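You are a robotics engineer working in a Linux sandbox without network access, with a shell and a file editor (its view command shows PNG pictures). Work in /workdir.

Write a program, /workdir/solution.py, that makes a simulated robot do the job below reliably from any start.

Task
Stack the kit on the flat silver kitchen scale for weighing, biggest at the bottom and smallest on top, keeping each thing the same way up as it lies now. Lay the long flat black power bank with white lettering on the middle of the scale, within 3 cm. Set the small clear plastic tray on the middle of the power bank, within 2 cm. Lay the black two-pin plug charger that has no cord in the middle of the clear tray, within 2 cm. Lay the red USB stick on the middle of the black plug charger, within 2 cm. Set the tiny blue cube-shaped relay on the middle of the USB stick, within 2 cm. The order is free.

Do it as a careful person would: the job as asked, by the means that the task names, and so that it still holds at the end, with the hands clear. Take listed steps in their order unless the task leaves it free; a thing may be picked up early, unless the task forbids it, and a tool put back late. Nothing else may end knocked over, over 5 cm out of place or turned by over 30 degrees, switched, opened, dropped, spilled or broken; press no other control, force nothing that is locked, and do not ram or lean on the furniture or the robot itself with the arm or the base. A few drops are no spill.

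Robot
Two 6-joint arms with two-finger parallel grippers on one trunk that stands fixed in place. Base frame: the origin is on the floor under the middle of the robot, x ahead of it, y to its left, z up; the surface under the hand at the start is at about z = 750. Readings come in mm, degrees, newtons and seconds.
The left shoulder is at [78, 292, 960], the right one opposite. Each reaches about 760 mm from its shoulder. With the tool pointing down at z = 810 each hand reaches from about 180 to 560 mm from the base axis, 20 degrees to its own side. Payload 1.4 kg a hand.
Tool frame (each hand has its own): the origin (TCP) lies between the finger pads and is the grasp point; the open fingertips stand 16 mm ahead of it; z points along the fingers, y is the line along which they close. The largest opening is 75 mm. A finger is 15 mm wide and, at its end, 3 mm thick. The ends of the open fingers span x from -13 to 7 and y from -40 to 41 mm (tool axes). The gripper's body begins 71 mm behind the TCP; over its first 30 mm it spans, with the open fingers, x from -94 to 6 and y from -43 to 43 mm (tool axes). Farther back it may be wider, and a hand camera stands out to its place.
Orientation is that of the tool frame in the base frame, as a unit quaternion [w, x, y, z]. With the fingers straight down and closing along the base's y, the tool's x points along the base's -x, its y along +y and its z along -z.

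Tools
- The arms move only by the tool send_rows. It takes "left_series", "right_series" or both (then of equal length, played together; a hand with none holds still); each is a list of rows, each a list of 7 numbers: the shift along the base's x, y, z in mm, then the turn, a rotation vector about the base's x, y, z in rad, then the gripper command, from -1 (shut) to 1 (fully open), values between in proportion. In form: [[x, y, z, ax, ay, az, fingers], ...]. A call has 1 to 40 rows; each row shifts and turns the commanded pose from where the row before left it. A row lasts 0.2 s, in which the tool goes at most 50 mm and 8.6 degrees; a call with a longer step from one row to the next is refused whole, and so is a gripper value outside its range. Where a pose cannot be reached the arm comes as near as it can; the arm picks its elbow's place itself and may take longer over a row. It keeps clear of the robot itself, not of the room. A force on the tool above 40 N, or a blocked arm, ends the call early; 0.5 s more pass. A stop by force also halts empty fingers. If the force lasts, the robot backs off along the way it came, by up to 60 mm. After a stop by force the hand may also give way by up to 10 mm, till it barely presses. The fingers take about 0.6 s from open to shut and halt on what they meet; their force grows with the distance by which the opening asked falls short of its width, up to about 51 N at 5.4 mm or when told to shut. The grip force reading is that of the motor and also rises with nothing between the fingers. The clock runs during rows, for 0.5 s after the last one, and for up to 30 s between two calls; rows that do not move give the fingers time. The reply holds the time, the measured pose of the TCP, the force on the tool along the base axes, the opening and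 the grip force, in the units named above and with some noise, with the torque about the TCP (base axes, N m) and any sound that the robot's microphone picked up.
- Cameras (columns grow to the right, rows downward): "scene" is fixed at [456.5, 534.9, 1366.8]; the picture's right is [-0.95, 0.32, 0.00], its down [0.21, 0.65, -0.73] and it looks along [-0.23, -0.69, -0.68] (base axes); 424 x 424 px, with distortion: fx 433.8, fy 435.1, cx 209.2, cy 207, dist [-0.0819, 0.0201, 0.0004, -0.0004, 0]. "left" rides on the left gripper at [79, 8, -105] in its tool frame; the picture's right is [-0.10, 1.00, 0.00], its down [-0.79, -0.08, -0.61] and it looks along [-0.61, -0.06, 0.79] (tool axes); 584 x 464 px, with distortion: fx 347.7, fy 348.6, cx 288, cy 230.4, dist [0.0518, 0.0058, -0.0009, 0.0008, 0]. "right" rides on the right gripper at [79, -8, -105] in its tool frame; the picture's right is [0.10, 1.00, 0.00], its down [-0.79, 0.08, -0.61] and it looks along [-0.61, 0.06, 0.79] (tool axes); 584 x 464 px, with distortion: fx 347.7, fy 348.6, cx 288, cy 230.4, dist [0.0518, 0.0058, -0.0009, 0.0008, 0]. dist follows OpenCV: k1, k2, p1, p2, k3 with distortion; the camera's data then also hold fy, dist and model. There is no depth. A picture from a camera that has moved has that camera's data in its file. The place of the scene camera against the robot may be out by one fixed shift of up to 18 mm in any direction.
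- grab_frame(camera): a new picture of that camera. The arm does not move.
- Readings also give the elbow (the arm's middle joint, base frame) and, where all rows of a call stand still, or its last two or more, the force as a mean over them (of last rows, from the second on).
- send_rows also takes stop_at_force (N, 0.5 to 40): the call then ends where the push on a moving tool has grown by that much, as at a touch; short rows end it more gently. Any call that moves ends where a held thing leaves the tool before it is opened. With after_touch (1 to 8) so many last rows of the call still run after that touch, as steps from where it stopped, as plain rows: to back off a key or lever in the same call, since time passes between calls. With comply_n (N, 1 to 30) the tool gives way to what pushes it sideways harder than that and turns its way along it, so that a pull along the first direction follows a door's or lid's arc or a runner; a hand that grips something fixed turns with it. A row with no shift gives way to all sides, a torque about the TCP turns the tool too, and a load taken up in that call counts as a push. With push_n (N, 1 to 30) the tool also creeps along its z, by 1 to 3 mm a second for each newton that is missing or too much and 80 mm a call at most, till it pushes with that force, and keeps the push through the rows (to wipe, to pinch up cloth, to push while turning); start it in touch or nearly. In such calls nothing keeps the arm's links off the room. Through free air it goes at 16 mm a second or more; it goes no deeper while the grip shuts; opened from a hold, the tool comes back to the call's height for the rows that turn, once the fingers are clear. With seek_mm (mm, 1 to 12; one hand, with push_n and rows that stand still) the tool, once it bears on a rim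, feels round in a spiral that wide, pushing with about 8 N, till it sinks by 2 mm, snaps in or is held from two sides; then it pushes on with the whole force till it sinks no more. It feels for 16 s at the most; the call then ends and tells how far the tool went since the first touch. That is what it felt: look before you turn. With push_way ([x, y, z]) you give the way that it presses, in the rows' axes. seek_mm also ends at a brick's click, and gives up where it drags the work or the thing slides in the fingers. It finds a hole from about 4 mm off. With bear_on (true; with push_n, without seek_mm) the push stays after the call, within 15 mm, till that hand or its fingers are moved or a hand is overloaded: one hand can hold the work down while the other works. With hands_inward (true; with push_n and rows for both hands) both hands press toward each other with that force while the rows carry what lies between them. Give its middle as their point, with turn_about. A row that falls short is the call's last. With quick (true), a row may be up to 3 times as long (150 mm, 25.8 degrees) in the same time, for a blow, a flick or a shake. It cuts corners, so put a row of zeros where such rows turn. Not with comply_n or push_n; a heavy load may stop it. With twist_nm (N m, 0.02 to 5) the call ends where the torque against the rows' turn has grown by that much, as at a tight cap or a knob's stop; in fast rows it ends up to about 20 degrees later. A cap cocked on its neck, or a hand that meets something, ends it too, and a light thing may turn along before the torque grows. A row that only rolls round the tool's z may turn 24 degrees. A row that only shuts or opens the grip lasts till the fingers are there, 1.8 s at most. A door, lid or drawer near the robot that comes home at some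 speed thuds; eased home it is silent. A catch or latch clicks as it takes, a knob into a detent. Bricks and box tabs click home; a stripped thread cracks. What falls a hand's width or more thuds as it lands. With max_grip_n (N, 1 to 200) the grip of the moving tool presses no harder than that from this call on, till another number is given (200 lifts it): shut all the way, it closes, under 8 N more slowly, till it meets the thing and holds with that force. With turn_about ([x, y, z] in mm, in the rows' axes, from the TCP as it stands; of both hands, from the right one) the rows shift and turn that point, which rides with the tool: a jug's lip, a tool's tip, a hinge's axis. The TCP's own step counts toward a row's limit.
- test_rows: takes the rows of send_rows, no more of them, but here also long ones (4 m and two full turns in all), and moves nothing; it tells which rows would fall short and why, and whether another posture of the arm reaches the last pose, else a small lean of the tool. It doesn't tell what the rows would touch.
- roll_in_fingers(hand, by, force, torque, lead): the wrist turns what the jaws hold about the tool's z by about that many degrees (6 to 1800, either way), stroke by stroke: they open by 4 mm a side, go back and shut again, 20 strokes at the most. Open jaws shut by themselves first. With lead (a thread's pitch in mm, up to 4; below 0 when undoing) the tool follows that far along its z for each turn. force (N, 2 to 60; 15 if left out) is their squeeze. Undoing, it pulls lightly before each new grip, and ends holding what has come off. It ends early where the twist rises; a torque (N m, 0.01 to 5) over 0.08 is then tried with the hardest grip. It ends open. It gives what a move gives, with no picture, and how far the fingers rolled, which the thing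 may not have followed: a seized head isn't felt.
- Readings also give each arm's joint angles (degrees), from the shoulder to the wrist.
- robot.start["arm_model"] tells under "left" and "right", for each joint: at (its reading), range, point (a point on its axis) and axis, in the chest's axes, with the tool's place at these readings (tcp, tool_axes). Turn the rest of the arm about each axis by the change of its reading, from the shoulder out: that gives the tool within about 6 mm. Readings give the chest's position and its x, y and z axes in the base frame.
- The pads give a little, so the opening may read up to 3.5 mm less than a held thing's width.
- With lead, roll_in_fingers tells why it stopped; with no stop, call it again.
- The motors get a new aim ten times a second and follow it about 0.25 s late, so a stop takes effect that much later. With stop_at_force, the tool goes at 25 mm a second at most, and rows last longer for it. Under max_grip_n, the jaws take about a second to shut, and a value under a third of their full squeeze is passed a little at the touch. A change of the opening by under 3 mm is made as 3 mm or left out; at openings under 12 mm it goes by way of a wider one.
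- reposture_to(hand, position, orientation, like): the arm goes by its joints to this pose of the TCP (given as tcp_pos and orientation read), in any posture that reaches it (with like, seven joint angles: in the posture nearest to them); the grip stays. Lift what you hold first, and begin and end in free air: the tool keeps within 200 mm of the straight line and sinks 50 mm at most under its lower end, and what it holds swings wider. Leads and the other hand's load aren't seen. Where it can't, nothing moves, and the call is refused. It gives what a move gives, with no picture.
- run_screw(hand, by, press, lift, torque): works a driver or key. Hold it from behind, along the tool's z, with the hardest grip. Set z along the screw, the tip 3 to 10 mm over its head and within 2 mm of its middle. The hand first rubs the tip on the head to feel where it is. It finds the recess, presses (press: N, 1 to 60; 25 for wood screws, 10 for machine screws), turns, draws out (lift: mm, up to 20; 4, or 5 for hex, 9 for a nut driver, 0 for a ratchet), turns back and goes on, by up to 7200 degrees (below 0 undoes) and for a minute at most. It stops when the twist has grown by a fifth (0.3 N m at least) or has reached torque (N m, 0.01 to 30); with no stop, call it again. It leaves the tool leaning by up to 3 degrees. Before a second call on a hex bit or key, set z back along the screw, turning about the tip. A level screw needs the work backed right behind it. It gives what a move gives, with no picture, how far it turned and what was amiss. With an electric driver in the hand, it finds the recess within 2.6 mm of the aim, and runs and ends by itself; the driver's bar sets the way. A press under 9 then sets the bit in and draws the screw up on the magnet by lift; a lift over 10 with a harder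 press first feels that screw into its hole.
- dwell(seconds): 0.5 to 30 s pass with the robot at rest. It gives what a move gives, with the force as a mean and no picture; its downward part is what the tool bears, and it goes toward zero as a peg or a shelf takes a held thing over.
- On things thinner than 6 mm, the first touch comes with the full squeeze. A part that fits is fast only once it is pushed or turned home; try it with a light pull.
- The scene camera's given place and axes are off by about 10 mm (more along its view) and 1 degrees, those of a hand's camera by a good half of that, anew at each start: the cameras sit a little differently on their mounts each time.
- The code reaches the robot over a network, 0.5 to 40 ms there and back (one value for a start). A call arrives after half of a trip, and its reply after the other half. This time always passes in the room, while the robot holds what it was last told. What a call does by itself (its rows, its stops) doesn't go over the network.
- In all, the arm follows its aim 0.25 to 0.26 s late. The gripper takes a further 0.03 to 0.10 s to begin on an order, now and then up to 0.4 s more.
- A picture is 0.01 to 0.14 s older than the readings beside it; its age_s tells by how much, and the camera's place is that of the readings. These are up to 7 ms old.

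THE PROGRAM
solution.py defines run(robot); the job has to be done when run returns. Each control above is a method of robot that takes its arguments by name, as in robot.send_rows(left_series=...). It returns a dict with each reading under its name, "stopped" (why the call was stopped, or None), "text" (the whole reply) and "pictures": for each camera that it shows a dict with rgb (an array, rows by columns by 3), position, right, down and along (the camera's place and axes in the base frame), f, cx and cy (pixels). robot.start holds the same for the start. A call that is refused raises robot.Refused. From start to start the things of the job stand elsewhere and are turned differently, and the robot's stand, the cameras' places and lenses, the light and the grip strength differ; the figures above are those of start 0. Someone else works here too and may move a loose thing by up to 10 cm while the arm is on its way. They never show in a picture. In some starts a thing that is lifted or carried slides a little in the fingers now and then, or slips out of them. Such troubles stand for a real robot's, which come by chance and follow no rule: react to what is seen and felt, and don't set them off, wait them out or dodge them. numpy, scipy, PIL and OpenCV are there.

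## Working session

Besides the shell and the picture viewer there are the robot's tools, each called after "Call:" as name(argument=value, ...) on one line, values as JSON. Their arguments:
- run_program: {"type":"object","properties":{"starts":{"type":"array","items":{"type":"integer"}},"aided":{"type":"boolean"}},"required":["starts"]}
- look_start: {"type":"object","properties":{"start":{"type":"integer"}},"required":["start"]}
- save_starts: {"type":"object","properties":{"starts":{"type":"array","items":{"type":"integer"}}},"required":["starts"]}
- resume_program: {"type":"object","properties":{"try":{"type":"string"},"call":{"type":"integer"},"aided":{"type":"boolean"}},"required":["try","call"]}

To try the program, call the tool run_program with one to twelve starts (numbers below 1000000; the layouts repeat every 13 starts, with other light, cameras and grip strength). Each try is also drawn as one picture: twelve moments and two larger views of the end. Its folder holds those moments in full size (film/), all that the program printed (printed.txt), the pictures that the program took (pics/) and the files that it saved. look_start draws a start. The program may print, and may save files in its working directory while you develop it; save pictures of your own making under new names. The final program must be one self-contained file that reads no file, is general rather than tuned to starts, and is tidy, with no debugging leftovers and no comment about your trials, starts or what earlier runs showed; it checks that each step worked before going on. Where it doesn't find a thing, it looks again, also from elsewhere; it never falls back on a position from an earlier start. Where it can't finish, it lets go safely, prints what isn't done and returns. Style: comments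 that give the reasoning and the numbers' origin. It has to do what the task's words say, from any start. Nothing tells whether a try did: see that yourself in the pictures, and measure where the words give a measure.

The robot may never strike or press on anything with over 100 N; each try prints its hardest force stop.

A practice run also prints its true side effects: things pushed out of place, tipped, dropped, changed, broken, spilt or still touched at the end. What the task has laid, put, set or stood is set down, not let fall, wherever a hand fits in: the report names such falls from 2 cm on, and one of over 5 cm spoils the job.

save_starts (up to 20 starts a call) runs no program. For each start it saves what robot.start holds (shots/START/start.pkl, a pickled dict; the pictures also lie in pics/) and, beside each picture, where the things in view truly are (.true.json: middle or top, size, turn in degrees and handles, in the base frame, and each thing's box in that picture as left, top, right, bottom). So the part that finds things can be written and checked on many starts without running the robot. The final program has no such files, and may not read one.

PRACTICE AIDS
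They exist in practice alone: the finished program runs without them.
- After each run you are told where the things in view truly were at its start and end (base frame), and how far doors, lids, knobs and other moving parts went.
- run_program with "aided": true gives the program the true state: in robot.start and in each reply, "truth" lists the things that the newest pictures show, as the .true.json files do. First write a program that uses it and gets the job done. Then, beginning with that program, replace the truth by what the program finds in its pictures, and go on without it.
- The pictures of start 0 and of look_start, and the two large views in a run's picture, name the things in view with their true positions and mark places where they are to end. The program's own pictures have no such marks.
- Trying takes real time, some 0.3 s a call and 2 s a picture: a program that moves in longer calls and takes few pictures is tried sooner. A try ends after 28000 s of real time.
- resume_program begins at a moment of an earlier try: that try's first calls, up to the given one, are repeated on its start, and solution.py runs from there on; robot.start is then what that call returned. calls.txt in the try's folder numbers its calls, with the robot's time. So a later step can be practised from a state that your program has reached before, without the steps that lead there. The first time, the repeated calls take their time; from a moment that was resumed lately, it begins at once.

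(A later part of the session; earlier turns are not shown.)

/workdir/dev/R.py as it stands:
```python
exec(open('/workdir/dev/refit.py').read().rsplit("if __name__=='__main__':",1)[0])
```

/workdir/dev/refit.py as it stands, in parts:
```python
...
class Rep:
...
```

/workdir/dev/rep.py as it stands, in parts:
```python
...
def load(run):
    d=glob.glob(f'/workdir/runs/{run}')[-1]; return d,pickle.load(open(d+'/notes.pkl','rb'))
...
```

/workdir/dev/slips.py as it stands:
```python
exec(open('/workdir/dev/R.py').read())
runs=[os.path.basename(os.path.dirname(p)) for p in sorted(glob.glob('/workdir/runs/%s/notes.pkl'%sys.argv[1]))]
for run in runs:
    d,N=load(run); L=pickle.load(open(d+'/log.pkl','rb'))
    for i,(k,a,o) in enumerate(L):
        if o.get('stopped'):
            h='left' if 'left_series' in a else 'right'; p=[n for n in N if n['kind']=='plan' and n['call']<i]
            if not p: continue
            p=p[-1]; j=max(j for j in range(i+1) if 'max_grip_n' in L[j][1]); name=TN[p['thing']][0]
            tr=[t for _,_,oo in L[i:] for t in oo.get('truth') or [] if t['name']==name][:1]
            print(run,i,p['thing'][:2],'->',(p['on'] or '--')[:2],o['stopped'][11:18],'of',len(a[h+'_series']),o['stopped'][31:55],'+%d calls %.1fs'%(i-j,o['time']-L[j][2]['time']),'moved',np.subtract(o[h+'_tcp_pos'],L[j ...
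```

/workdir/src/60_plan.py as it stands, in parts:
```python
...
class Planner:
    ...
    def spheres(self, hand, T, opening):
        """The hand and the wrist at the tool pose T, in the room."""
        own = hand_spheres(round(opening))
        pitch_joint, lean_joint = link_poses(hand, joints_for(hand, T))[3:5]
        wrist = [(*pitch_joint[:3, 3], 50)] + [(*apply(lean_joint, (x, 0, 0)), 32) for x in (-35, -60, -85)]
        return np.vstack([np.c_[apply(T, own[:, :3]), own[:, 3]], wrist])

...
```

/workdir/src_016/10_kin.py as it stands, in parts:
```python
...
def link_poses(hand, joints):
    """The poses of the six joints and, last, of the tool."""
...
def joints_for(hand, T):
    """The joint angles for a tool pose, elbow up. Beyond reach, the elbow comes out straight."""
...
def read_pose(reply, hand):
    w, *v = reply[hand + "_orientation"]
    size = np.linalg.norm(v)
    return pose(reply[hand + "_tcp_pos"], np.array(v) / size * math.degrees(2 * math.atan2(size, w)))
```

Call:
run_program(starts=[60,61,62,63,64,65,66,67,68,69,70,71], aided=true)

```text
start 60: the program ran to its end; ended at 492 s after 255 calls; force stops 0; side effects: none; picture: runs/017_start60/film.png
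truly, at the start (base frame, mm): power bank middle [380.0, -40.0, 758.0], turned -90.0 degrees; kitchen scale middle [380.0, -220.0, 759.0], turned -90.0 degrees; small clear tray middle [440.0, 100.0, 762.0], turned -90.0 degrees; plug charger middle [320.0, 80.0, 762.0], turned -90.0 degrees; usb stick middle [300.0, 190.0, 754.0], turned -90.0 degrees; relay middle [410.0, 210.0, 758.0], turned -90.0 degrees; wide clear box lid middle [375.0, 481.0, 928.0], turned -89.0 degrees; wide clear box middle [375.0, 481.0, 850.0], turned -89.0 degrees; kitchen scale tare button middle [294.0, -275.0, 769.0], slid to -0.0 (shut 0.0, open 2.0); keypad double zero key middle [544.0, 252.0, 770.0], slid to -0.0 (shut 0.0, open 3.0); keypad dot key middle [544.0, 271.0, 770.0], slid to -0.0 (shut 0.0, open 3.0); keypad zero key middle [544.0, 300.0, 770.0], slid to -0.0 (shut 0.0, open 3.0); forward arrow key middle [543.0, 333.0, 770.0], slid to -0.0 (shut 0.0, open 3.0); down arrow key middle [543.0, 352.0, 770.0], slid to -0.0 (shut 0.0, open 3.0); keypad ok key middle [563.0, 253.0, 770.0], slid to -0.0 (shut 0.0, open 3.0); keypad three key middle [563.0, 272.0, 770.0], slid to -0.0 (shut 0.0, open 3.0)
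truly, at the end (base frame, mm): power bank middle [381.0, -223.0, 776.0], turned 180.0 degrees; kitchen scale middle [380.0, -220.0, 759.0], turned -90.0 degrees; small clear tray middle [381.0, -222.0, 796.0], turned -90.0 degrees; plug charger middle [383.0, -225.0, 800.0], turned -90.0 degrees; usb stick middle [383.0, -224.0, 816.0], turned -90.0 degrees; relay middle [384.0, -219.0, 829.0], turned -89.0 degrees; wide clear box lid middle [375.0, 481.0, 928.0], turned -89.0 degrees; wide clear box middle [375.0, 481.0, 850.0], turned -89.0 degrees; kitchen scale tare button middle [294.0, -275.0, 769.0], slid to -0.0 (shut 0.0, open 2.0)
truly, parts that move: kitchen scale tare button slides from 0 (shut) to 2 (open) mm: -0 at the start, -0 to -0 on the way, -0 at the end; keypad double zero key slides from 0 (shut) to 3 (open) mm: -0 at the start, -0 to -0 on the way, -0 at the end; keypad dot key slides from 0 (shut) to 3 (open) mm: -0 at the start, -0 to -0 on the way, -0 at the end; keypad zero key slides from 0 (shut) to 3 (open) mm: -0 at the start, -0 to -0 on the way, -0 at the end; forward arrow key slides from 0 (shut) to 3 (open) mm: -0 at the start, -0 to -0 on the way, -0 at the end; down arrow key slides from 0 (shut) to 3 (open) mm: -0 at the start, -0 to -0 on the way, -0 at the end; keypad ok key slides from 0 (shut) to 3 (open) mm: -0 at the start, -0 to -0 on the way, -0 at the end; keypad three key slides from 0 (shut) to 3 (open) mm: -0 at the start, -0 to -0 on the way, -0 at the end

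start 61: the program ran to its end; ended at 535 s after 290 calls; force stops 0; side effects: none; picture: runs/017_start61/film.png
truly, at the start (base frame, mm): power bank middle [430.0, -40.0, 758.0], turned -90.0 degrees; kitchen scale middle [430.0, -220.0, 759.0], turned -90.0 degrees; small clear tray middle [490.0, 100.0, 762.0], turned -90.0 degrees; plug charger middle [370.0, 80.0, 762.0], turned -90.0 degrees; usb stick middle [350.0, 190.0, 754.0], turned -90.0 degrees; relay middle [460.0, 210.0, 758.0], turned -90.0 degrees; kitchen scale tare button middle [344.0, -275.0, 769.0], slid to -0.0 (shut 0.0, open 2.0); rechargeable cell middle [617.0, -77.0, 761.0], turned -106.0 degrees; rechargeable cell middle [624.0, -53.0, 761.0], turned -100.0 degrees; rechargeable cell middle [625.0, -24.0, 761.0], turned -104.0 degrees; wide clear box lid middle [425.0, 481.0, 928.0], turned -89.0 degrees; test button middle [627.0, -189.0, 769.0], slid to -0.0 (shut 0.0, open 3.0); cell tray middle [626.0, -39.0, 755.0], turned -101.0 degrees; cell tester middle [632.0, -168.0, 764.0], turned -81.0 degrees; rechargeable cell middle [637.0, -1.0, 761.0], turned -97.0 degrees; pliers middle [600.0, 125.0, 758.0], turned -76.0 degrees
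truly, at the end (base frame, mm): power bank middle [428.0, -220.0, 776.0], turned -90.0 degrees; kitchen scale middle [430.0, -220.0, 759.0], turned -90.0 degrees; small clear tray middle [426.0, -221.0, 796.0], turned 0.0 degrees; plug charger middle [431.0, -220.0, 800.0], turned 0.0 degrees; usb stick middle [424.0, -220.0, 816.0], turned 180.0 degrees; relay middle [428.0, -221.0, 829.0], turned -180.0 degrees; wide clear box lid middle [425.0, 481.0, 928.0], turned -89.0 degrees; kitchen scale tare button middle [344.0, -275.0, 769.0], slid to -0.0 (shut 0.0, open 2.0); wide clear box middle [425.0, 481.0, 850.0], turned -89.0 degrees
truly, parts that move: kitchen scale tare button slides from 0 (shut) to 2 (open) mm: -0 at the start, -0 to -0 on the way, -0 at the end; test button slides from 0 (shut) to 3 (open) mm: -0 at the start, -0 to -0 on the way, -0 at the end; keypad double zero key slides from 0 (shut) to 3 (open) mm: -0 at the start, -0 to -0 on the way, -0 at the end; keypad dot key slides from 0 (shut) to 3 (open) mm: -0 at the start, -0 to -0 on the way, -0 at the end; keypad zero key slides from 0 (shut) to 3 (open) mm: -0 at the start, -0 to -0 on the way, -0 at the end; keypad ok key slides from 0 (shut) to 3 (open) mm: -0 at the start, -0 to -0 on the way, -0 at the end; forward arrow key slides from 0 (shut) to 3 (open) mm: -0 at the start, -0 to -0 on the way, -0 at the end; keypad two key slides from 0 (shut) to 3 (open) mm: -0 at the start, -0 to -0 on the way, -0 at the end

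start 62: the program ran to its end; ended at 505 s after 266 calls; force stops 0; side effects: none; picture: runs/017_start62/film.png
truly, at the start (base frame, mm): power bank middle [370.0, 25.0, 758.0], turned -90.0 degrees; kitchen scale middle [424.0, -223.0, 759.0], turned 95.0 degrees; small clear tray middle [512.0, 192.0, 762.0], turned -90.0 degrees; plug charger middle [320.0, 239.0, 762.0], turned -90.0 degrees; usb stick middle [293.0, 163.0, 754.0], turned -90.0 degrees; relay middle [426.0, 247.0, 758.0], turned -33.0 degrees; kitchen scale tare button middle [505.0, -161.0, 769.0], slid to -0.0 (shut 0.0, open 2.0); circuit board middle [605.0, -445.0, 762.0], turned -86.0 degrees; pliers middle [600.0, 225.0, 758.0], turned -76.0 degrees; steel dish middle [632.0, -320.0, 766.0], turned -90.0 degrees; keypad double zero key middle [594.0, 352.0, 770.0], slid to -0.0 (shut 0.0, open 3.0); wide clear box middle [425.0, 581.0, 850.0], turned -89.0 degrees; keypad dot key middle [594.0, 371.0, 770.0], slid to -0.0 (shut 0.0, open 3.0); keypad zero key middle [594.0, 400.0, 770.0], slid to -0.0 (shut 0.0, open 3.0); keypad ok key middle [613.0, 353.0, 770.0], slid to -0.0 (shut 0.0, open 3.0); keypad three key middle [613.0, 372.0, 770.0], slid to -0.0 (shut 0.0, open 3.0)
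truly, at the end (base frame, mm): power bank middle [425.0, -224.0, 776.0], turned -85.0 degrees; kitchen scale middle [424.0, -223.0, 759.0], turned 95.0 degrees; small clear tray middle [422.0, -223.0, 796.0], turned -175.0 degrees; plug charger middle [425.0, -225.0, 800.0], turned 5.0 degrees; usb stick middle [416.0, -226.0, 816.0], turned -175.0 degrees; relay middle [419.0, -226.0, 829.0], turned -85.0 degrees; wide clear box middle [425.0, 581.0, 850.0], turned -89.0 degrees
truly, parts that move: kitchen scale tare button slides from 0 (shut) to 2 (open) mm: -0 at the start, -0 to -0 on the way, -0 at the end; keypad double zero key slides from 0 (shut) to 3 (open) mm: -0 at the start, -0 to -0 on the way, -0 at the end; keypad dot key slides from 0 (shut) to 3 (open) mm: -0 at the start, -0 to -0 on the way, -0 at the end; keypad zero key slides from 0 (shut) to 3 (open) mm: -0 at the start, -0 to -0 on the way, -0 at the end; keypad ok key slides from 0 (shut) to 3 (open) mm: -0 at the start, -0 to -0 on the way, -0 at the end; keypad three key slides from 0 (shut) to 3 (open) mm: -0 at the start, -0 to -0 on the way, -0 at the end; charger switch turns from 0 (shut) to 40 (open) degrees: -0 at the start, -0 to -0 on the way, -0 at the end; forward arrow key slides from 0 (shut) to 3 (open) mm: -0 at the start, -0 to -0 on the way, -0 at the end

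start 63: the program ran to its end; ended at 611 s after 340 calls; force stops 0; side effects: none; picture: runs/017_start63/film.png
truly, at the start (base frame, mm): power bank middle [468.0, -4.0, 758.0], turned -90.0 degrees; kitchen scale middle [379.0, -262.0, 759.0], turned 173.0 degrees; small clear tray middle [465.0, 191.0, 762.0], turned -90.0 degrees; plug charger middle [403.0, 101.0, 762.0], turned -90.0 degrees; usb stick middle [293.0, 299.0, 754.0], turned -90.0 degrees; relay middle [373.0, 303.0, 758.0], turned -65.0 degrees; wide clear box lid middle [425.0, 531.0, 928.0], turned -89.0 degrees; wide clear box middle [424.0, 531.0, 850.0], turned -89.0 degrees; kitchen scale tare button middle [335.0, -170.0, 769.0], slid to -0.0 (shut 0.0, open 2.0); keypad double zero key middle [594.0, 302.0, 770.0], slid to -0.0 (shut 0.0, open 3.0); keypad dot key middle [594.0, 321.0, 770.0], slid to -0.0 (shut 0.0, open 3.0); keypad zero key middle [593.0, 350.0, 770.0], slid to -0.0 (shut 0.0, open 3.0); forward arrow key middle [593.0, 383.0, 770.0], slid to -0.0 (shut 0.0, open 3.0); pliers middle [600.0, 175.0, 758.0], turned -76.0 degrees; keypad ok key middle [613.0, 303.0, 770.0], slid to -0.0 (shut 0.0, open 3.0); keypad three key middle [613.0, 322.0, 770.0], slid to -0.0 (shut 0.0, open 3.0)
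truly, at the end (base frame, mm): power bank middle [380.0, -261.0, 776.0], turned -7.0 degrees; kitchen scale middle [379.0, -262.0, 759.0], turned 173.0 degrees; small clear tray middle [381.0, -261.0, 796.0], turned -97.0 degrees; plug charger middle [384.0, -258.0, 800.0], turned 83.0 degrees; usb stick middle [384.0, -259.0, 816.0], turned 83.0 degrees; relay middle [384.0, -263.0, 829.0], turned 83.0 degrees; wide clear box lid middle [425.0, 531.0, 928.0], turned -89.0 degrees; wide clear box middle [424.0, 531.0, 850.0], turned -89.0 degrees; kitchen scale tare button middle [335.0, -170.0, 769.0], slid to -0.0 (shut 0.0, open 2.0)
truly, parts that move: kitchen scale tare button slides from 0 (shut) to 2 (open) mm: -0 at the start, -0 to -0 on the way, -0 at the end; keypad double zero key slides from 0 (shut) to 3 (open) mm: -0 at the start, -0 to -0 on the way, -0 at the end; keypad dot key slides from 0 (shut) to 3 (open) mm: -0 at the start, -0 to -0 on the way, -0 at the end; keypad zero key slides from 0 (shut) to 3 (open) mm: -0 at the start, -0 to -0 on the way, -0 at the end; forward arrow key slides from 0 (shut) to 3 (open) mm: -0 at the start, -0 to -0 on the way, -0 at the end; keypad ok key slides from 0 (shut) to 3 (open) mm: -0 at the start, -0 to -0 on the way, -0 at the end; keypad three key slides from 0 (shut) to 3 (open) mm: -0 at the start, -0 to -0 on the way, -0 at the end; charger switch turns from 0 (shut) to 40 (open) degrees: -0 at the start, -0 to -0 on the way, -0 at the end

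start 64: the program ran to its end; ended at 444 s after 233 calls; force stops 0; side effects: none; picture: runs/017_start64/film.png
truly, at the start (base frame, mm): power bank middle [411.0, -225.0, 758.0], turned -90.0 degrees; kitchen scale middle [406.0, -465.0, 759.0], turned 8.0 degrees; small clear tray middle [428.0, 8.0, 762.0], turned -90.0 degrees; plug charger middle [299.0, -115.0, 762.0], turned -90.0 degrees; usb stick middle [324.0, -39.0, 754.0], turned -90.0 degrees; relay middle [470.0, 166.0, 758.0], turned -6.0 degrees; pliers middle [600.0, 25.0, 758.0], turned -76.0 degrees; keypad double zero key middle [594.0, 152.0, 770.0], slid to -0.0 (shut 0.0, open 3.0); keypad dot key middle [594.0, 171.0, 770.0], slid to -0.0 (shut 0.0, open 3.0); rechargeable cell middle [617.0, -177.0, 761.0], turned -106.0 degrees; test button middle [627.0, -289.0, 769.0], slid to -0.0 (shut 0.0, open 3.0); wide clear box lid middle [425.0, 381.0, 928.0], turned -89.0 degrees; keypad ok key middle [613.0, 153.0, 770.0], slid to -0.0 (shut 0.0, open 3.0); cell tester middle [632.0, -268.0, 764.0], turned -81.0 degrees; keypad zero key middle [594.0, 200.0, 770.0], slid to -0.0 (shut 0.0, open 3.0); rechargeable cell middle [624.0, -153.0, 761.0], turned -100.0 degrees
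truly, at the end (base frame, mm): power bank middle [407.0, -469.0, 776.0], turned -172.0 degrees; kitchen scale middle [406.0, -465.0, 759.0], turned 8.0 degrees; small clear tray middle [406.0, -469.0, 796.0], turned 98.0 degrees; plug charger middle [407.0, -472.0, 800.0], turned -81.0 degrees; usb stick middle [407.0, -466.0, 816.0], turned 99.0 degrees; relay middle [408.0, -469.0, 829.0], turned -82.0 degrees; wide clear box lid middle [425.0, 381.0, 928.0], turned -89.0 degrees; wide clear box middle [425.0, 381.0, 850.0], turned -89.0 degrees; kitchen scale tare button middle [472.0, -543.0, 769.0], slid to -0.0 (shut 0.0, open 2.0)
truly, parts that move: keypad double zero key slides from 0 (shut) to 3 (open) mm: -0 at the start, -0 to -0 on the way, -0 at the end; keypad dot key slides from 0 (shut) to 3 (open) mm: -0 at the start, -0 to -0 on the way, -0 at the end; test button slides from 0 (shut) to 3 (open) mm: -0 at the start, -0 to -0 on the way, -0 at the end; keypad ok key slides from 0 (shut) to 3 (open) mm: -0 at the start, -0 to -0 on the way, -0 at the end; keypad zero key slides from 0 (shut) to 3 (open) mm: -0 at the start, -0 to -0 on the way, -0 at the end; kitchen scale tare button slides from 0 (shut) to 2 (open) mm: -0 at the start, -0 to -0 on the way, -0 at the end; forward arrow key slides from 0 (shut) to 3 (open) mm: -0 at the start, -0 to -0 on the way, -0 at the end; keypad two key slides from 0 (shut) to 3 (open) mm: -0 at the start, -0 to -0 on the way, -0 at the end
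Trouble: the power bank is not where it was

start 65: the program ran to its end; ended at 535 s after 284 calls; force stops 0; side effects: none; picture: runs/017_start65/film.png
truly, at the start (base frame, mm): power bank middle [430.0, -40.0, 758.0], turned -90.0 degrees; kitchen scale middle [430.0, -220.0, 759.0], turned -90.0 degrees; small clear tray middle [490.0, 100.0, 762.0], turned -90.0 degrees; plug charger middle [370.0, 80.0, 762.0], turned -90.0 degrees; usb stick middle [350.0, 190.0, 754.0], turned -90.0 degrees; relay middle [460.0, 210.0, 758.0], turned -90.0 degrees; wide clear box lid middle [425.0, 481.0, 928.0], turned -89.0 degrees; kitchen scale tare button middle [344.0, -275.0, 769.0], slid to -0.0 (shut 0.0, open 2.0); wide clear box middle [425.0, 481.0, 850.0], turned -89.0 degrees; keypad double zero key middle [594.0, 252.0, 770.0], slid to -0.0 (shut 0.0, open 3.0); keypad dot key middle [594.0, 271.0, 770.0], slid to -0.0 (shut 0.0, open 3.0); keypad zero key middle [594.0, 300.0, 770.0], slid to -0.0 (shut 0.0, open 3.0); forward arrow key middle [593.0, 333.0, 770.0], slid to -0.0 (shut 0.0, open 3.0); down arrow key middle [593.0, 352.0, 770.0], slid to -0.0 (shut 0.0, open 3.0); keypad ok key middle [613.0, 253.0, 770.0], slid to -0.0 (shut 0.0, open 3.0); keypad three key middle [613.0, 272.0, 770.0], slid to -0.0 (shut 0.0, open 3.0)
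truly, at the end (base frame, mm): power bank middle [430.0, -223.0, 776.0], turned 180.0 degrees; kitchen scale middle [430.0, -220.0, 759.0], turned -90.0 degrees; small clear tray middle [429.0, -223.0, 796.0], turned 90.0 degrees; plug charger middle [431.0, -227.0, 800.0], turned -90.0 degrees; usb stick middle [430.0, -228.0, 816.0], turned -90.0 degrees; relay middle [432.0, -224.0, 829.0], turned -89.0 degrees; wide clear box lid middle [425.0, 481.0, 928.0], turned -89.0 degrees; kitchen scale tare button middle [344.0, -275.0, 769.0], slid to -0.0 (shut 0.0, open 2.0); wide clear box middle [425.0, 481.0, 850.0], turned -89.0 degrees
truly, parts that move: kitchen scale tare button slides from 0 (shut) to 2 (open) mm: -0 at the start, -0 to -0 on the way, -0 at the end; keypad double zero key slides from 0 (shut) to 3 (open) mm: -0 at the start, -0 to -0 on the way, -0 at the end; keypad dot key slides from 0 (shut) to 3 (open) mm: -0 at the start, -0 to -0 on the way, -0 at the end; keypad zero key slides from 0 (shut) to 3 (open) mm: -0 at the start, -0 to -0 on the way, -0 at the end; forward arrow key slides from 0 (shut) to 3 (open) mm: -0 at the start, -0 to -0 on the way, -0 at the end; down arrow key slides from 0 (shut) to 3 (open) mm: -0 at the start, -0 to -0 on the way, -0 at the end; keypad ok key slides from 0 (shut) to 3 (open) mm: -0 at the start, -0 to -0 on the way, -0 at the end; keypad three key slides from 0 (shut) to 3 (open) mm: -0 at the start, -0 to -0 on the way, -0 at the end
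Trouble: the clear tray lies otherwise than was planned for

start 66: the program ran to its end; ended at 1812 s after 430 calls; force stops 0; side effects: none; picture: runs/017_start66/film.png
truly, at the start (base frame, mm): power bank middle [380.0, 60.0, 758.0], turned -90.0 degrees; kitchen scale middle [380.0, -120.0, 759.0], turned -90.0 degrees; small clear tray middle [440.0, 200.0, 762.0], turned -90.0 degrees; plug charger middle [320.0, 180.0, 762.0], turned -90.0 degrees; usb stick middle [300.0, 290.0, 754.0], turned -90.0 degrees; relay middle [410.0, 310.0, 758.0], turned -90.0 degrees; kitchen scale tare button middle [294.0, -175.0, 769.0], slid to -0.0 (shut 0.0, open 2.0); wide clear box lid middle [375.0, 581.0, 928.0], turned -89.0 degrees; circuit board middle [555.0, -445.0, 762.0], turned -86.0 degrees; steel dish middle [582.0, -320.0, 766.0], turned -90.0 degrees; wide clear box middle [375.0, 581.0, 850.0], turned -89.0 degrees; cell charger middle [575.0, -185.0, 764.0], turned -95.0 degrees; charger switch middle [610.0, -222.0, 774.0], turned to -0.0 degrees (shut 0.0, open 40.0); keypad double zero key middle [544.0, 352.0, 770.0], slid to -0.0 (shut 0.0, open 3.0); keypad dot key middle [544.0, 371.0, 770.0], slid to -0.0 (shut 0.0, open 3.0); keypad zero key middle [544.0, 400.0, 770.0], slid to -0.0 (shut 0.0, open 3.0)
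truly, at the end (base frame, mm): power bank middle [381.0, -119.0, 776.0], turned -90.0 degrees; kitchen scale middle [380.0, -120.0, 759.0], turned -90.0 degrees; small clear tray middle [382.0, -122.0, 796.0], turned 178.0 degrees; plug charger middle [371.0, -125.0, 812.0], turned 179.0 degrees; usb stick middle [300.0, 290.0, 754.0], turned -90.0 degrees; relay middle [410.0, 310.0, 758.0], turned -90.0 degrees; wide clear box lid middle [375.0, 581.0, 928.0], turned -89.0 degrees; wide clear box middle [375.0, 581.0, 850.0], turned -89.0 degrees; kitchen scale tare button middle [294.0, -175.0, 769.0], slid to -0.0 (shut 0.0, open 2.0); circuit board middle [555.0, -445.0, 762.0], turned -86.0 degrees; pliers middle [550.0, 225.0, 758.0], turned -76.0 degrees
truly, parts that move: kitchen scale tare button slides from 0 (shut) to 2 (open) mm: -0 at the start, -0 to -0 on the way, -0 at the end; charger switch turns from 0 (shut) to 40 (open) degrees: -0 at the start, -0 to -0 on the way, -0 at the end; keypad double zero key slides from 0 (shut) to 3 (open) mm: -0 at the start, -0 to -0 on the way, -0 at the end; keypad dot key slides from 0 (shut) to 3 (open) mm: -0 at the start, -0 to -0 on the way, -0 at the end; keypad zero key slides from 0 (shut) to 3 (open) mm: -0 at the start, -0 to -0 on the way, -0 at the end; test button slides from 0 (shut) to 3 (open) mm: -0 at the start, -0 to -0 on the way, -0 at the end; forward arrow key slides from 0 (shut) to 3 (open) mm: -0 at the start, -0 to -0 on the way, -0 at the end; keypad three key slides from 0 (shut) to 3 (open) mm: -0 at the start, -0 to -0 on the way, -0 at the end
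Trouble: the right arm stopped: stopped in row 11 (right hand): the held thing left the tool; the commanded pose is now the measured one
Trouble: the plug charger is not where it was
Trouble: the plug charger is nowhere to be seen
Trouble: the plug charger is nowhere to be seen
Trouble: the plug charger is nowhere to be seen
Trouble: the plug charger is not where it was
Trouble: the plug charger is nowhere to be seen
Trouble: the plug charger is nowhere to be seen
Trouble: the plug charger is nowhere to be seen
Not done: the plug charger does not lie on the middle of the clear tray.
Not done: the USB stick does not lie on the middle of the plug charger.
Not done: the relay does not lie on the middle of the USB stick.

start 67: the program ran to its end; ended at 588 s after 329 calls; force stops 0; side effects: relay tipped; picture: runs/017_start67/film.png
truly, at the start (base frame, mm): power bank middle [529.0, 56.0, 758.0], turned -90.0 degrees; kitchen scale middle [447.0, -156.0, 759.0], turned -41.0 degrees; small clear tray middle [488.0, 214.0, 762.0], turned -90.0 degrees; plug charger middle [371.0, 106.0, 762.0], turned -90.0 degrees; usb stick middle [403.0, 270.0, 754.0], turned -90.0 degrees; relay middle [427.0, 424.0, 758.0], turned -88.0 degrees; kitchen scale tare button middle [433.0, -257.0, 769.0], slid to -0.0 (shut 0.0, open 2.0); wide clear box lid middle [475.0, 581.0, 928.0], turned -89.0 degrees; circuit board middle [655.0, -445.0, 762.0], turned -86.0 degrees; wide clear box middle [475.0, 581.0, 850.0], turned -89.0 degrees; steel dish middle [682.0, -320.0, 766.0], turned -90.0 degrees; keypad double zero key middle [644.0, 352.0, 770.0], slid to -0.0 (shut 0.0, open 3.0); keypad dot key middle [644.0, 371.0, 770.0], slid to -0.0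 (shut 0.0, open 3.0); keypad zero key middle [644.0, 400.0, 770.0], slid to -0.0 (shut 0.0, open 3.0); pliers middle [650.0, 225.0, 758.0], turned -76.0 degrees; forward arrow key middle [643.0, 433.0, 770.0], slid to -0.0 (shut 0.0, open 3.0)
truly, at the end (base frame, mm): power bank middle [448.0, -158.0, 776.0], turned -131.0 degrees; kitchen scale middle [447.0, -156.0, 759.0], turned -41.0 degrees; small clear tray middle [447.0, -158.0, 796.0], turned 139.0 degrees; plug charger middle [450.0, -160.0, 800.0], turned -42.0 degrees; usb stick middle [445.0, -156.0, 816.0], turned 138.0 degrees; relay middle [446.0, -157.0, 830.0], turned -60.0 degrees; wide clear box lid middle [475.0, 581.0, 928.0], turned -89.0 degrees; kitchen scale tare button middle [433.0, -257.0, 769.0], slid to -0.0 (shut 0.0, open 2.0); wide clear box middle [475.0, 581.0, 850.0], turned -89.0 degrees
truly, parts that move: kitchen scale tare button slides from 0 (shut) to 2 (open) mm: -0 at the start, -0 to -0 on the way, -0 at the end; keypad double zero key slides from 0 (shut) to 3 (open) mm: -0 at the start, -0 to -0 on the way, -0 at the end; keypad dot key slides from 0 (shut) to 3 (open) mm: -0 at the start, -0 to -0 on the way, -0 at the end; keypad zero key slides from 0 (shut) to 3 (open) mm: -0 at the start, -0 to -0 on the way, -0 at the end; forward arrow key slides from 0 (shut) to 3 (open) mm: -0 at the start, -0 to -0 on the way, -0 at the end; charger switch turns from 0 (shut) to 40 (open) degrees: -0 at the start, -0 to -0 on the way, -0 at the end; keypad ok key slides from 0 (shut) to 3 (open) mm: -0 at the start, -0 to -0 on the way, -0 at the end; keypad three key slides from 0 (shut) to 3 (open) mm: -0 at the start, -0 to -0 on the way, -0 at the end
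Trouble: the left arm stopped: stopped in row 6 (left hand): the held thing left the tool; the commanded pose is now the measured one

start 68: the program ran to its end; ended at 607 s after 338 calls; force stops 0; side effects: none; picture: runs/017_start68/film.png
truly, at the start (base frame, mm): power bank middle [480.0, 10.0, 758.0], turned -90.0 degrees; kitchen scale middle [480.0, -170.0, 759.0], turned -90.0 degrees; small clear tray middle [540.0, 150.0, 762.0], turned -90.0 degrees; plug charger middle [420.0, 130.0, 762.0], turned -90.0 degrees; usb stick middle [400.0, 240.0, 754.0], turned -90.0 degrees; relay middle [510.0, 260.0, 758.0], turned -90.0 degrees; kitchen scale tare button middle [394.0, -225.0, 769.0], slid to -0.0 (shut 0.0, open 2.0); wide clear box lid middle [475.0, 531.0, 928.0], turned -89.0 degrees; wide clear box middle [474.0, 531.0, 850.0], turned -89.0 degrees; keypad double zero key middle [644.0, 302.0, 770.0], slid to -0.0 (shut 0.0, open 3.0); keypad dot key middle [644.0, 321.0, 770.0], slid to -0.0 (shut 0.0, open 3.0); keypad zero key middle [643.0, 350.0, 770.0], slid to -0.0 (shut 0.0, open 3.0); pliers middle [650.0, 175.0, 758.0], turned -76.0 degrees; forward arrow key middle [643.0, 383.0, 770.0], slid to -0.0 (shut 0.0, open 3.0); keypad ok key middle [663.0, 303.0, 770.0], slid to -0.0 (shut 0.0, open 3.0); keypad three key middle [663.0, 322.0, 770.0], slid to -0.0 (shut 0.0, open 3.0)
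truly, at the end (base frame, mm): power bank middle [479.0, -172.0, 776.0], turned -90.0 degrees; kitchen scale middle [480.0, -170.0, 759.0], turned -90.0 degrees; small clear tray middle [480.0, -173.0, 796.0], turned 180.0 degrees; plug charger middle [483.0, -169.0, 800.0], turned 0.0 degrees; usb stick middle [476.0, -170.0, 816.0], turned -180.0 degrees; relay middle [477.0, -171.0, 829.0], turned 91.0 degrees; wide clear box lid middle [475.0, 531.0, 928.0], turned -89.0 degrees; kitchen scale tare button middle [394.0, -225.0, 769.0], slid to -0.0 (shut 0.0, open 2.0); wide clear box middle [474.0, 531.0, 850.0], turned -89.0 degrees; long light string middle [510.0, 679.0, 964.0]
truly, parts that move: kitchen scale tare button slides from 0 (shut) to 2 (open) mm: -0 at the start, -0 to -0 on the way, -0 at the end; keypad double zero key slides from 0 (shut) to 3 (open) mm: -0 at the start, -0 to -0 on the way, -0 at the end; keypad dot key slides from 0 (shut) to 3 (open) mm: -0 at the start, -0 to -0 on the way, -0 at the end; keypad zero key slides from 0 (shut) to 3 (open) mm: -0 at the start, -0 to -0 on the way, -0 at the end; forward arrow key slides from 0 (shut) to 3 (open) mm: -0 at the start, -0 to -0 on the way, -0 at the end; keypad ok key slides from 0 (shut) to 3 (open) mm: -0 at the start, -0 to -0 on the way, -0 at the end; keypad three key slides from 0 (shut) to 3 (open) mm: -0 at the start, -0 to -0 on the way, -0 at the end; keypad two key slides from 0 (shut) to 3 (open) mm: -0 at the start, -0 to -0 on the way, -0 at the end

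start 69: the program ran to its end; ended at 446 s after 234 calls; force stops 0; side effects: none; picture: runs/017_start69/film.png
truly, at the start (base frame, mm): power bank middle [407.0, -112.0, 758.0], turned -90.0 degrees; kitchen scale middle [398.0, -256.0, 759.0], turned 97.0 degrees; small clear tray middle [441.0, 145.0, 762.0], turned -90.0 degrees; plug charger middle [300.0, 112.0, 762.0], turned -90.0 degrees; usb stick middle [420.0, 314.0, 754.0], turned -90.0 degrees; relay middle [432.0, 367.0, 758.0], turned -159.0 degrees; wide clear box lid middle [425.0, 531.0, 928.0], turned -89.0 degrees; wide clear box middle [425.0, 531.0, 850.0], turned -89.0 degrees; keypad dot key middle [594.0, 321.0, 770.0], slid to -0.0 (shut 0.0, open 3.0); keypad double zero key middle [594.0, 302.0, 770.0], slid to -0.0 (shut 0.0, open 3.0); keypad zero key middle [594.0, 350.0, 770.0], slid to -0.0 (shut 0.0, open 3.0); forward arrow key middle [593.0, 383.0, 770.0], slid to -0.0 (shut 0.0, open 3.0); down arrow key middle [593.0, 402.0, 770.0], slid to -0.0 (shut 0.0, open 3.0); keypad three key middle [613.0, 322.0, 770.0], slid to -0.0 (shut 0.0, open 3.0); keypad two key middle [613.0, 341.0, 770.0], slid to -0.0 (shut 0.0, open 3.0); keypad ok key middle [613.0, 303.0, 770.0], slid to -0.0 (shut 0.0, open 3.0)
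truly, at the end (base frame, mm): power bank middle [398.0, -254.0, 776.0], turned -83.0 degrees; kitchen scale middle [398.0, -256.0, 759.0], turned 97.0 degrees; small clear tray middle [398.0, -254.0, 796.0], turned 6.0 degrees; plug charger middle [402.0, -253.0, 800.0], turned 7.0 degrees; usb stick middle [395.0, -255.0, 816.0], turned -173.0 degrees; relay middle [333.0, 100.0, 758.0], turned -179.0 degrees; wide clear box lid middle [425.0, 531.0, 928.0], turned -89.0 degrees; wide clear box middle [425.0, 531.0, 850.0], turned -89.0 degrees; kitchen scale tare button middle [477.0, -191.0, 769.0], slid to -0.0 (shut 0.0, open 2.0)
truly, parts that move: keypad dot key slides from 0 (shut) to 3 (open) mm: -0 at the start, -0 to -0 on the way, -0 at the end; keypad double zero key slides from 0 (shut) to 3 (open) mm: -0 at the start, -0 to -0 on the way, -0 at the end; keypad zero key slides from 0 (shut) to 3 (open) mm: -0 at the start, -0 to -0 on the way, -0 at the end; forward arrow key slides from 0 (shut) to 3 (open) mm: -0 at the start, -0 to -0 on the way, -0 at the end; down arrow key slides from 0 (shut) to 3 (open) mm: -0 at the start, -0 to -0 on the way, -0 at the end; keypad three key slides from 0 (shut) to 3 (open) mm: -0 at the start, -0 to -0 on the way, -0 at the end; keypad two key slides from 0 (shut) to 3 (open) mm: -0 at the start, -0 to -0 on the way, -0 at the end; keypad ok key slides from 0 (shut) to 3 (open) mm: -0 at the start, -0 to -0 on the way, -0 at the end
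Trouble: the left arm stopped: out of reach
Trouble: the left arm stopped: out of reach
Trouble: the left arm stopped: out of reach
Trouble: the left arm stopped: out of reach
Trouble: the left arm stopped: out of reach
Trouble: the left arm stopped: out of reach
Not done: the relay does not lie on the middle of the USB stick.

start 70: the program ran to its end; ended at 609 s after 333 calls; force stops 0; side effects: none; picture: runs/017_start70/film.png
truly, at the start (base frame, mm): power bank middle [420.0, 21.0, 758.0], turned -90.0 degrees; kitchen scale middle [445.0, -193.0, 759.0], turned 126.0 degrees; small clear tray middle [563.0, 93.0, 762.0], turned -90.0 degrees; plug charger middle [437.0, 204.0, 762.0], turned -90.0 degrees; usb stick middle [352.0, 234.0, 754.0], turned -90.0 degrees; relay middle [540.0, 286.0, 758.0], turned 152.0 degrees; wide clear box lid middle [475.0, 531.0, 928.0], turned -89.0 degrees; circuit board middle [655.0, -495.0, 762.0], turned -86.0 degrees; wide clear box middle [475.0, 531.0, 850.0], turned -89.0 degrees; steel dish middle [682.0, -370.0, 766.0], turned -90.0 degrees; kitchen scale tare button middle [483.0, -98.0, 769.0], slid to -0.0 (shut 0.0, open 2.0); cell charger middle [675.0, -235.0, 764.0], turned -95.0 degrees; charger switch middle [710.0, -272.0, 774.0], turned to -0.0 degrees (shut 0.0, open 40.0); keypad dot key middle [644.0, 321.0, 770.0], slid to -0.0 (shut 0.0, open 3.0); keypad double zero key middle [644.0, 302.0, 770.0], slid to -0.0 (shut 0.0, open 3.0); keypad zero key middle [644.0, 350.0, 770.0], slid to -0.0 (shut 0.0, open 3.0)
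truly, at the end (base frame, mm): power bank middle [445.0, -194.0, 776.0], turned -55.0 degrees; kitchen scale middle [445.0, -193.0, 759.0], turned 126.0 degrees; small clear tray middle [445.0, -193.0, 796.0], turned -145.0 degrees; plug charger middle [442.0, -193.0, 800.0], turned -145.0 degrees; usb stick middle [441.0, -193.0, 816.0], turned -145.0 degrees; relay middle [445.0, -190.0, 829.0], turned 35.0 degrees; wide clear box lid middle [475.0, 531.0, 928.0], turned -89.0 degrees; wide clear box middle [475.0, 531.0, 850.0], turned -89.0 degrees
truly, parts that move: kitchen scale tare button slides from 0 (shut) to 2 (open) mm: -0 at the start, -0 to -0 on the way, -0 at the end; charger switch turns from 0 (shut) to 40 (open) degrees: -0 at the start, -0 to -0 on the way, -0 at the end; keypad dot key slides from 0 (shut) to 3 (open) mm: -0 at the start, -0 to -0 on the way, -0 at the end; keypad double zero key slides from 0 (shut) to 3 (open) mm: -0 at the start, -0 to -0 on the way, -0 at the end; keypad zero key slides from 0 (shut) to 3 (open) mm: -0 at the start, -0 to -0 on the way, -0 at the end; test button slides from 0 (shut) to 3 (open) mm: -0 at the start, -0 to -0 on the way, -0 at the end; keypad ok key slides from 0 (shut) to 3 (open) mm: -0 at the start, -0 to -0 on the way, -0 at the end; keypad three key slides from 0 (shut) to 3 (open) mm: -0 at the start, -0 to -0 on the way, -0 at the end
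Trouble: the relay lies otherwise than was planned for

start 71: the program ran to its end; ended at 669 s after 364 calls; force stops 0; side effects: none; picture: runs/017_start71/film.png
truly, at the start (base frame, mm): power bank middle [517.0, 69.0, 758.0], turned -90.0 degrees; kitchen scale middle [451.0, -206.0, 759.0], turned 7.0 degrees; small clear tray middle [557.0, 197.0, 762.0], turned -90.0 degrees; plug charger middle [396.0, 90.0, 762.0], turned -90.0 degrees; usb stick middle [454.0, 345.0, 754.0], turned -90.0 degrees; relay middle [629.0, 247.0, 758.0], turned 58.0 degrees; wide clear box lid middle [525.0, 531.0, 928.0], turned -89.0 degrees; wide clear box middle [525.0, 531.0, 850.0], turned -89.0 degrees; kitchen scale tare button middle [516.0, -285.0, 769.0], slid to -0.0 (shut 0.0, open 2.0); keypad double zero key middle [694.0, 302.0, 770.0], slid to -0.0 (shut 0.0, open 3.0); keypad dot key middle [694.0, 321.0, 770.0], slid to -0.0 (shut 0.0, open 3.0); pliers middle [700.0, 175.0, 758.0], turned -76.0 degrees; keypad zero key middle [694.0, 350.0, 770.0], slid to -0.0 (shut 0.0, open 3.0); forward arrow key middle [693.0, 383.0, 770.0], slid to -0.0 (shut 0.0, open 3.0); keypad ok key middle [713.0, 302.0, 770.0], slid to -0.0 (shut 0.0, open 3.0); keypad three key middle [713.0, 321.0, 770.0], slid to -0.0 (shut 0.0, open 3.0)
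truly, at the end (base frame, mm): power bank middle [450.0, -204.0, 776.0], turned 7.0 degrees; kitchen scale middle [451.0, -206.0, 759.0], turned 7.0 degrees; small clear tray middle [451.0, -206.0, 796.0], turned -83.0 degrees; plug charger middle [450.0, -211.0, 800.0], turned -89.0 degrees; usb stick middle [450.0, -205.0, 816.0], turned 92.0 degrees; relay middle [450.0, -208.0, 829.0], turned 92.0 degrees; wide clear box lid middle [525.0, 531.0, 928.0], turned -89.0 degrees; kitchen scale tare button middle [516.0, -285.0, 769.0], slid to -0.0 (shut 0.0, open 2.0); wide clear box middle [525.0, 531.0, 850.0], turned -89.0 degrees
truly, parts that move: kitchen scale tare button slides from 0 (shut) to 2 (open) mm: -0 at the start, -0 to -0 on the way, -0 at the end; keypad double zero key slides from 0 (shut) to 3 (open) mm: -0 at the start, -0 to -0 on the way, -0 at the end; keypad dot key slides from 0 (shut) to 3 (open) mm: -0 at the start, -0 to -0 on the way, -0 at the end; keypad zero key slides from 0 (shut) to 3 (open) mm: -0 at the start, -0 to -0 on the way, -0 at the end; forward arrow key slides from 0 (shut) to 3 (open) mm: -0 at the start, -0 to -0 on the way, -0 at the end; keypad ok key slides from 0 (shut) to 3 (open) mm: -0 at the start, -0 to -0 on the way, -0 at the end; keypad three key slides from 0 (shut) to 3 (open) mm: -0 at the start, -0 to -0 on the way, -0 at the end; test button slides from 0 (shut) to 3 (open) mm: -0 at the start, -0 to -0 on the way, -0 at the end
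Trouble: the left arm stopped: stopped in row 26 (left hand): the held thing left the tool; the commanded pose is now the measured one
```

```bash
cd /workdir; export OMP_NUM_THREADS=1; python dev/rep.py 017_start69 | tail -3 | cut -c1-600; python dev/rep.py 017_start67 | tail -4 | cut -c1-500; python dev/rep.py 017_start66 | tail -4 | cut -c1-700; python dev/slips.py "017*"; python - <<'E'
import pickle
L=pickle.load(open('/workdir/runs/017_start69/log.pkl','rb'))
k=0
for i,(n,a,o) in enumerate(L):
    if 'out of reach' in o.get('text',''):
        print(i,n,len(a['left_series']),o['left_joint angles'],o['left_tcp_pos'],[l for l in o['text'].split('\n') if 'reach' in l][0][:500]); k+=1
        if k>2: break
E
```

```text
139 PLAN US l t18 l0 ->(390,0) [142 US9/9] w31.8 s2:0.5 [147 US8/9] s1:1.0 [150 US8/9] s1:0.8 w17.4 MOVED-US [154 US8/3] || [156 US7/3] s0:1.2 [158 US8/4] s0:1.1 [160 US7/4] s4:2.0 w28.2 w75.0 [168 US8/9] 
168 PLAN US r t0 l0 ->pl(404,-257) [171 US9/9] w31.6 s1:0.9 [175 US9/9] s0:0.9 [177 US8/9] s1:0.5 w17.6 [181 US8/4] || MOVED-US [183 US8/4] s1:1.1 [186 US9/4] s1:1.0 [189 US9/4] s2:0.8 w28.4 w75.0 [195 cl6/9 US9/9] 
195 PLAN re l t42 l18 ->(390,0) [198 re9/9] w29.8 s0:1.0 [201 re9/9] s1:0.9 [204 re9/9] s1:0.8 w16.6 [208 re8/6] || TROUBLE(209 the left arm stopped: out of reach) [211 re9/6] s1:0.6 [214 re9/6] s0:0.4 [216 re9/6] s4:2.9 w25.8 TROUBLE(222 the left arm stopped: out of reach) w29.8 w29.8 w29.8 w29.8 w29.8 w75.0 END 234 cpu118
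203 PLAN US r t0 l0 ->pl(449,-159) [206 US9/9] w32.3 s2:1.0 [211 US9/9] s0:1.2 [213 US8/9] s2:0.7 w17.6 [218 US8/4] || [220 cl5/7 US8/4] s0:0.7 [222 cl5/7 US8/4] s5:1.0 [229 cl5/7 US8/4] s3:0.8 w28.5 w74.9 [236 cl6/9 US9/9] 
236 PLAN re l t-6 l30 ->(390,0) w29.8 [240 re9/9] w29.8 s2:1.0 [245 re9/9] s0:0.9 [247 re7/8] s2:0.9 w16.6 [252 re4/7] || TROUBLE(253 the left arm stopped: stopped in row 6 (left hand): the held thing left the tool; the commanded pose is now the measured one) w29.1 w74.6 [258 ] adopt-re 
258 PLAN re l t0 l0 ->(390,0) [260 re7/9] w29.8 s2:0.9 [265 re8/9] s1:0.9 [268 re8/9] s1:0.6 w15.4 [272 re9/3] || [274 re9/3] s0:1.0 [276 re9/3] s3:0.8 [281 re9/3] s4:0.6 w26.2 w74.6 [289 re7/9] 
289 PLAN re r t0 l0 ->US(447,-155) [292 cl6/4 re7/9] w29.4 s8:0.9 [303 re7/9] s0:1.1 [305 re7/9] s4:0.4 w15.0 [312 re9/3] || [314 cl6/7 re9/3] s2:0.9 [318 cl6/7 re9/3] s0:1.1 [320 cl5/7 re9/3] s4:1.6 w26.2 w74.6 [328 re7/9] END 329 cpu140
108 PLAN pl l t0 l0 ->(370,20) [111 pl7/9] w56.6 s0:1.0 [114 pl9/9] s0:0.6 [116 pl9/9] s2:0.4 w42.4 [121 pl9/6] || [123 pl9/6] s0:1.1 [125 pl9/6] s0:0.4 [127 pl9/6] s4:1.2 w53.4 w75.0 [135 ki4/3 pl9/9] 
135 PLAN pl r t0 l0 ->cl(392,-119) [138 pl8/9] w56.8 s0:0.9 [141 pl9/9] s0:0.5 [143 pl9/9] s1:0.7 w42.4 [147 pl9/6] || TROUBLE(148 the right arm stopped: stopped in row 11 (right hand): the held thing left the tool; the commanded pose is now the measured one) w57.5 w75.0 [153 cl6/9] adopt-pl-NO [155 cl5/9] adopt-pl-NO [157 cl5/9] adopt-pl-NO [161 po3/6] [163 po6/7] [165 ] [167 ] [170 cl5/9] [172 cl4/9] [174 cl4/9] [176 po6/9 cl5/9] adopt-pl-NO [179 ] adopt-pl-NO [182 ] adopt-pl-NO [184 ] adopt-pl [188 pl2/9] 
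188 PLAN pl r t6 l0 ->cl(379,-118) [190 cl5/3 pl1/9] TROUBLE(190 the plug charger is not where it was) [192 cl3/7] adopt-pl-NO [194 cl4/9] MOVED-cl [194 ] adopt-pl-NO [196 ] adopt-pl-NO [200 ki6/4 po5/6] [202 ] [204 ] [206 ] [209 ] [211 ] [213 ] [215 po6/9] adopt-pl-NO [218 ] adopt-pl-NO [221 ] adopt-pl-NO TROUBLE(221 the plug charger is nowhere to be seen) [224 cl5/7] adopt-pl-NO [226 ] adopt-pl-NO [228 ] adopt-pl-NO [232 ki6/4 po5/6] [234 po6/7] [236 ] [238 ] [241 ] [243 ] [245 ] [247 po6/9] adopt-pl-NO [250 ] adopt-pl-NO [253 ] adopt-pl-NO [255 ] adopt-pl-NO [257 ] adopt-pl-NO TROUBLE(257 the plug charger is nowhere to be seen) [260 cl6/7] adopt-pl-NO [262 ] adopt-pl-NO [264 ] adopt-pl-NO
323 PLAN pl r t0 l0 ->cl(379,-121) [326 cl6/3 pl1/9] TROUBLE(326 the plug charger is not where it was) [328 cl5/6] adopt-pl-NO [330 ] adopt-pl-NO [332 ] adopt-pl-NO [336 po5/6] [338 po6/7] [340 ] [342 ] [345 ] [347 ] [349 ] [351 po6/9] adopt-pl-NO [354 ] adopt-pl-NO [357 ] adopt-pl-NO [359 ] adopt-pl-NO [361 ] adopt-pl-NO TROUBLE(361 the plug charger is nowhere to be seen) [364 cl5/6] adopt-pl-NO [366 ] adopt-pl-NO [368 ] adopt-pl-NO [372 po5/6] [374 po6/6] [376 ] [378 ] [381 ] [383 ] [385 ] [387 po6/9] adopt-pl-NO [390 ] adopt-pl-NO [393 ] adopt-pl-NO [395 ] adopt-pl-NO [397 ] adopt-pl-NO TROUBLE(397 the plug charger is nowhere to be seen) [400 cl6/6] adopt-pl-NO [402 ] adopt-pl-NO [404 ] a
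017_start66 148 pl -> cl row 11  of 12  the held thing left the +3 calls 6.0s moved [  21. -136.   77.] [([371.0, -125.0, 812.0], [62.0, 36.0, 24.0], 90)]
017_start67 253 re -> -- row 6 ( of 26 he held thing left the t +3 calls 8.0s moved [-55. -70.  74.] [([350.0, 335.0, 759.0], [19.0, 16.0, 16.0], 90)]
017_start71 216 US -> -- row 26  of 40 the held thing left the  +3 calls 10.7s moved [ -14. -144.   41.] [([431.0, 208.0, 754.0], [58.0, 18.0, 9.0], 0)]
209 send_rows 22 [47.7, 13.7, 0.0, 141.5, -3.7, 121.1, 36.3] [320.9, 107.8, 799.9] left hand out of reach, approached as far as the arm can: row 15 (row 15: the arm would meet the robot's body; short by 21.0 mm and 1.0 degrees)
222 send_rows 14 [47.2, 19.3, 0.0, 143.0, -12.6, 118.7, 35.8] [323.1, 100.5, 775.3] left hand out of reach, approached as far as the arm can: row 1 (row 1: the arm would meet the robot's body; short by 8.0 mm and 1.0 degrees)
224 send_rows 15 [47.1, 19.3, 0.0, 143.1, -12.6, 118.6, 35.8] [322.6, 101.3, 775.0] left hand out of reach, approached as far as the arm can: row 1 (row 1: the arm would meet the robot's body; short by 5.0 mm and 1.0 degrees)
```

```bash
cd /workdir; export OMP_NUM_THREADS=1; python dev/rep.py p 017_start66 "[153,155,157]" "cols=3,w=520,over=False"; cp view/s.png view/a.png; python dev/rep.py p 017_start67 "[245,252,260]" "cols=3,w=520,crop=(130,20,460,280),over=False"; python -c "
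import cv2,numpy as np
cv2.imwrite('/workdir/view/s.png',np.vstack([cv2.imread('/workdir/view/a.png'),cv2.imread('/workdir/view/s.png')]))"; python - <<'E'
exec(open('/workdir/dev/R.py').read())
R=Rep('017_start69'); P=Planner(R.W)
for c in (209,222,224):
    T=read_pose(R.L[c][2],'left'); S=P.spheres('left',T,20); J=link_poses('left',joints_for('left',T))
    print(joints_for('left',T),[j[:3,3].round() for j in J[2:]]); print(S[np.argsort(S[:,0]-S[:,3])[:4]].round().tolist())
E
```

```text
[-47.73  13.74 141.57  -3.63 -31.08 -36.39] [array([ 116.,  239., 1216.]), array([ 221.,  123., 1019.]), array([245.,  97., 954.]), array([245.,  97., 954.]), array([321., 108., 800.])]
[[185.0, 109.0, 828.0, 32.0], [221.0, 123.0, 1019.0, 50.0], [223.0, 95.0, 979.0, 32.0], [241.0, 96.0, 959.0, 32.0]]
[-47.19  19.35 142.97 -12.49 -28.65 -35.77] [array([ 133.,  221., 1209.]), array([222., 125., 994.]), array([248.,  97., 930.]), array([248.,  97., 930.]), array([323., 101., 775.])]
[[188.0, 106.0, 804.0, 32.0], [222.0, 125.0, 994.0, 50.0], [226.0, 97.0, 956.0, 32.0], [244.0, 97.0, 935.0, 32.0]]
[-47.2   19.3  143.28 -12.8  -28.75 -35.85] [array([ 133.,  221., 1209.]), array([222., 125., 993.]), array([247.,  98., 929.]), array([247.,  98., 929.]), array([323., 101., 775.])]
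[[187.0, 106.0, 804.0, 32.0], [222.0, 125.0, 993.0, 50.0], [225.0, 98.0, 955.0, 32.0], [243.0, 98.0, 934.0, 32.0]]
```

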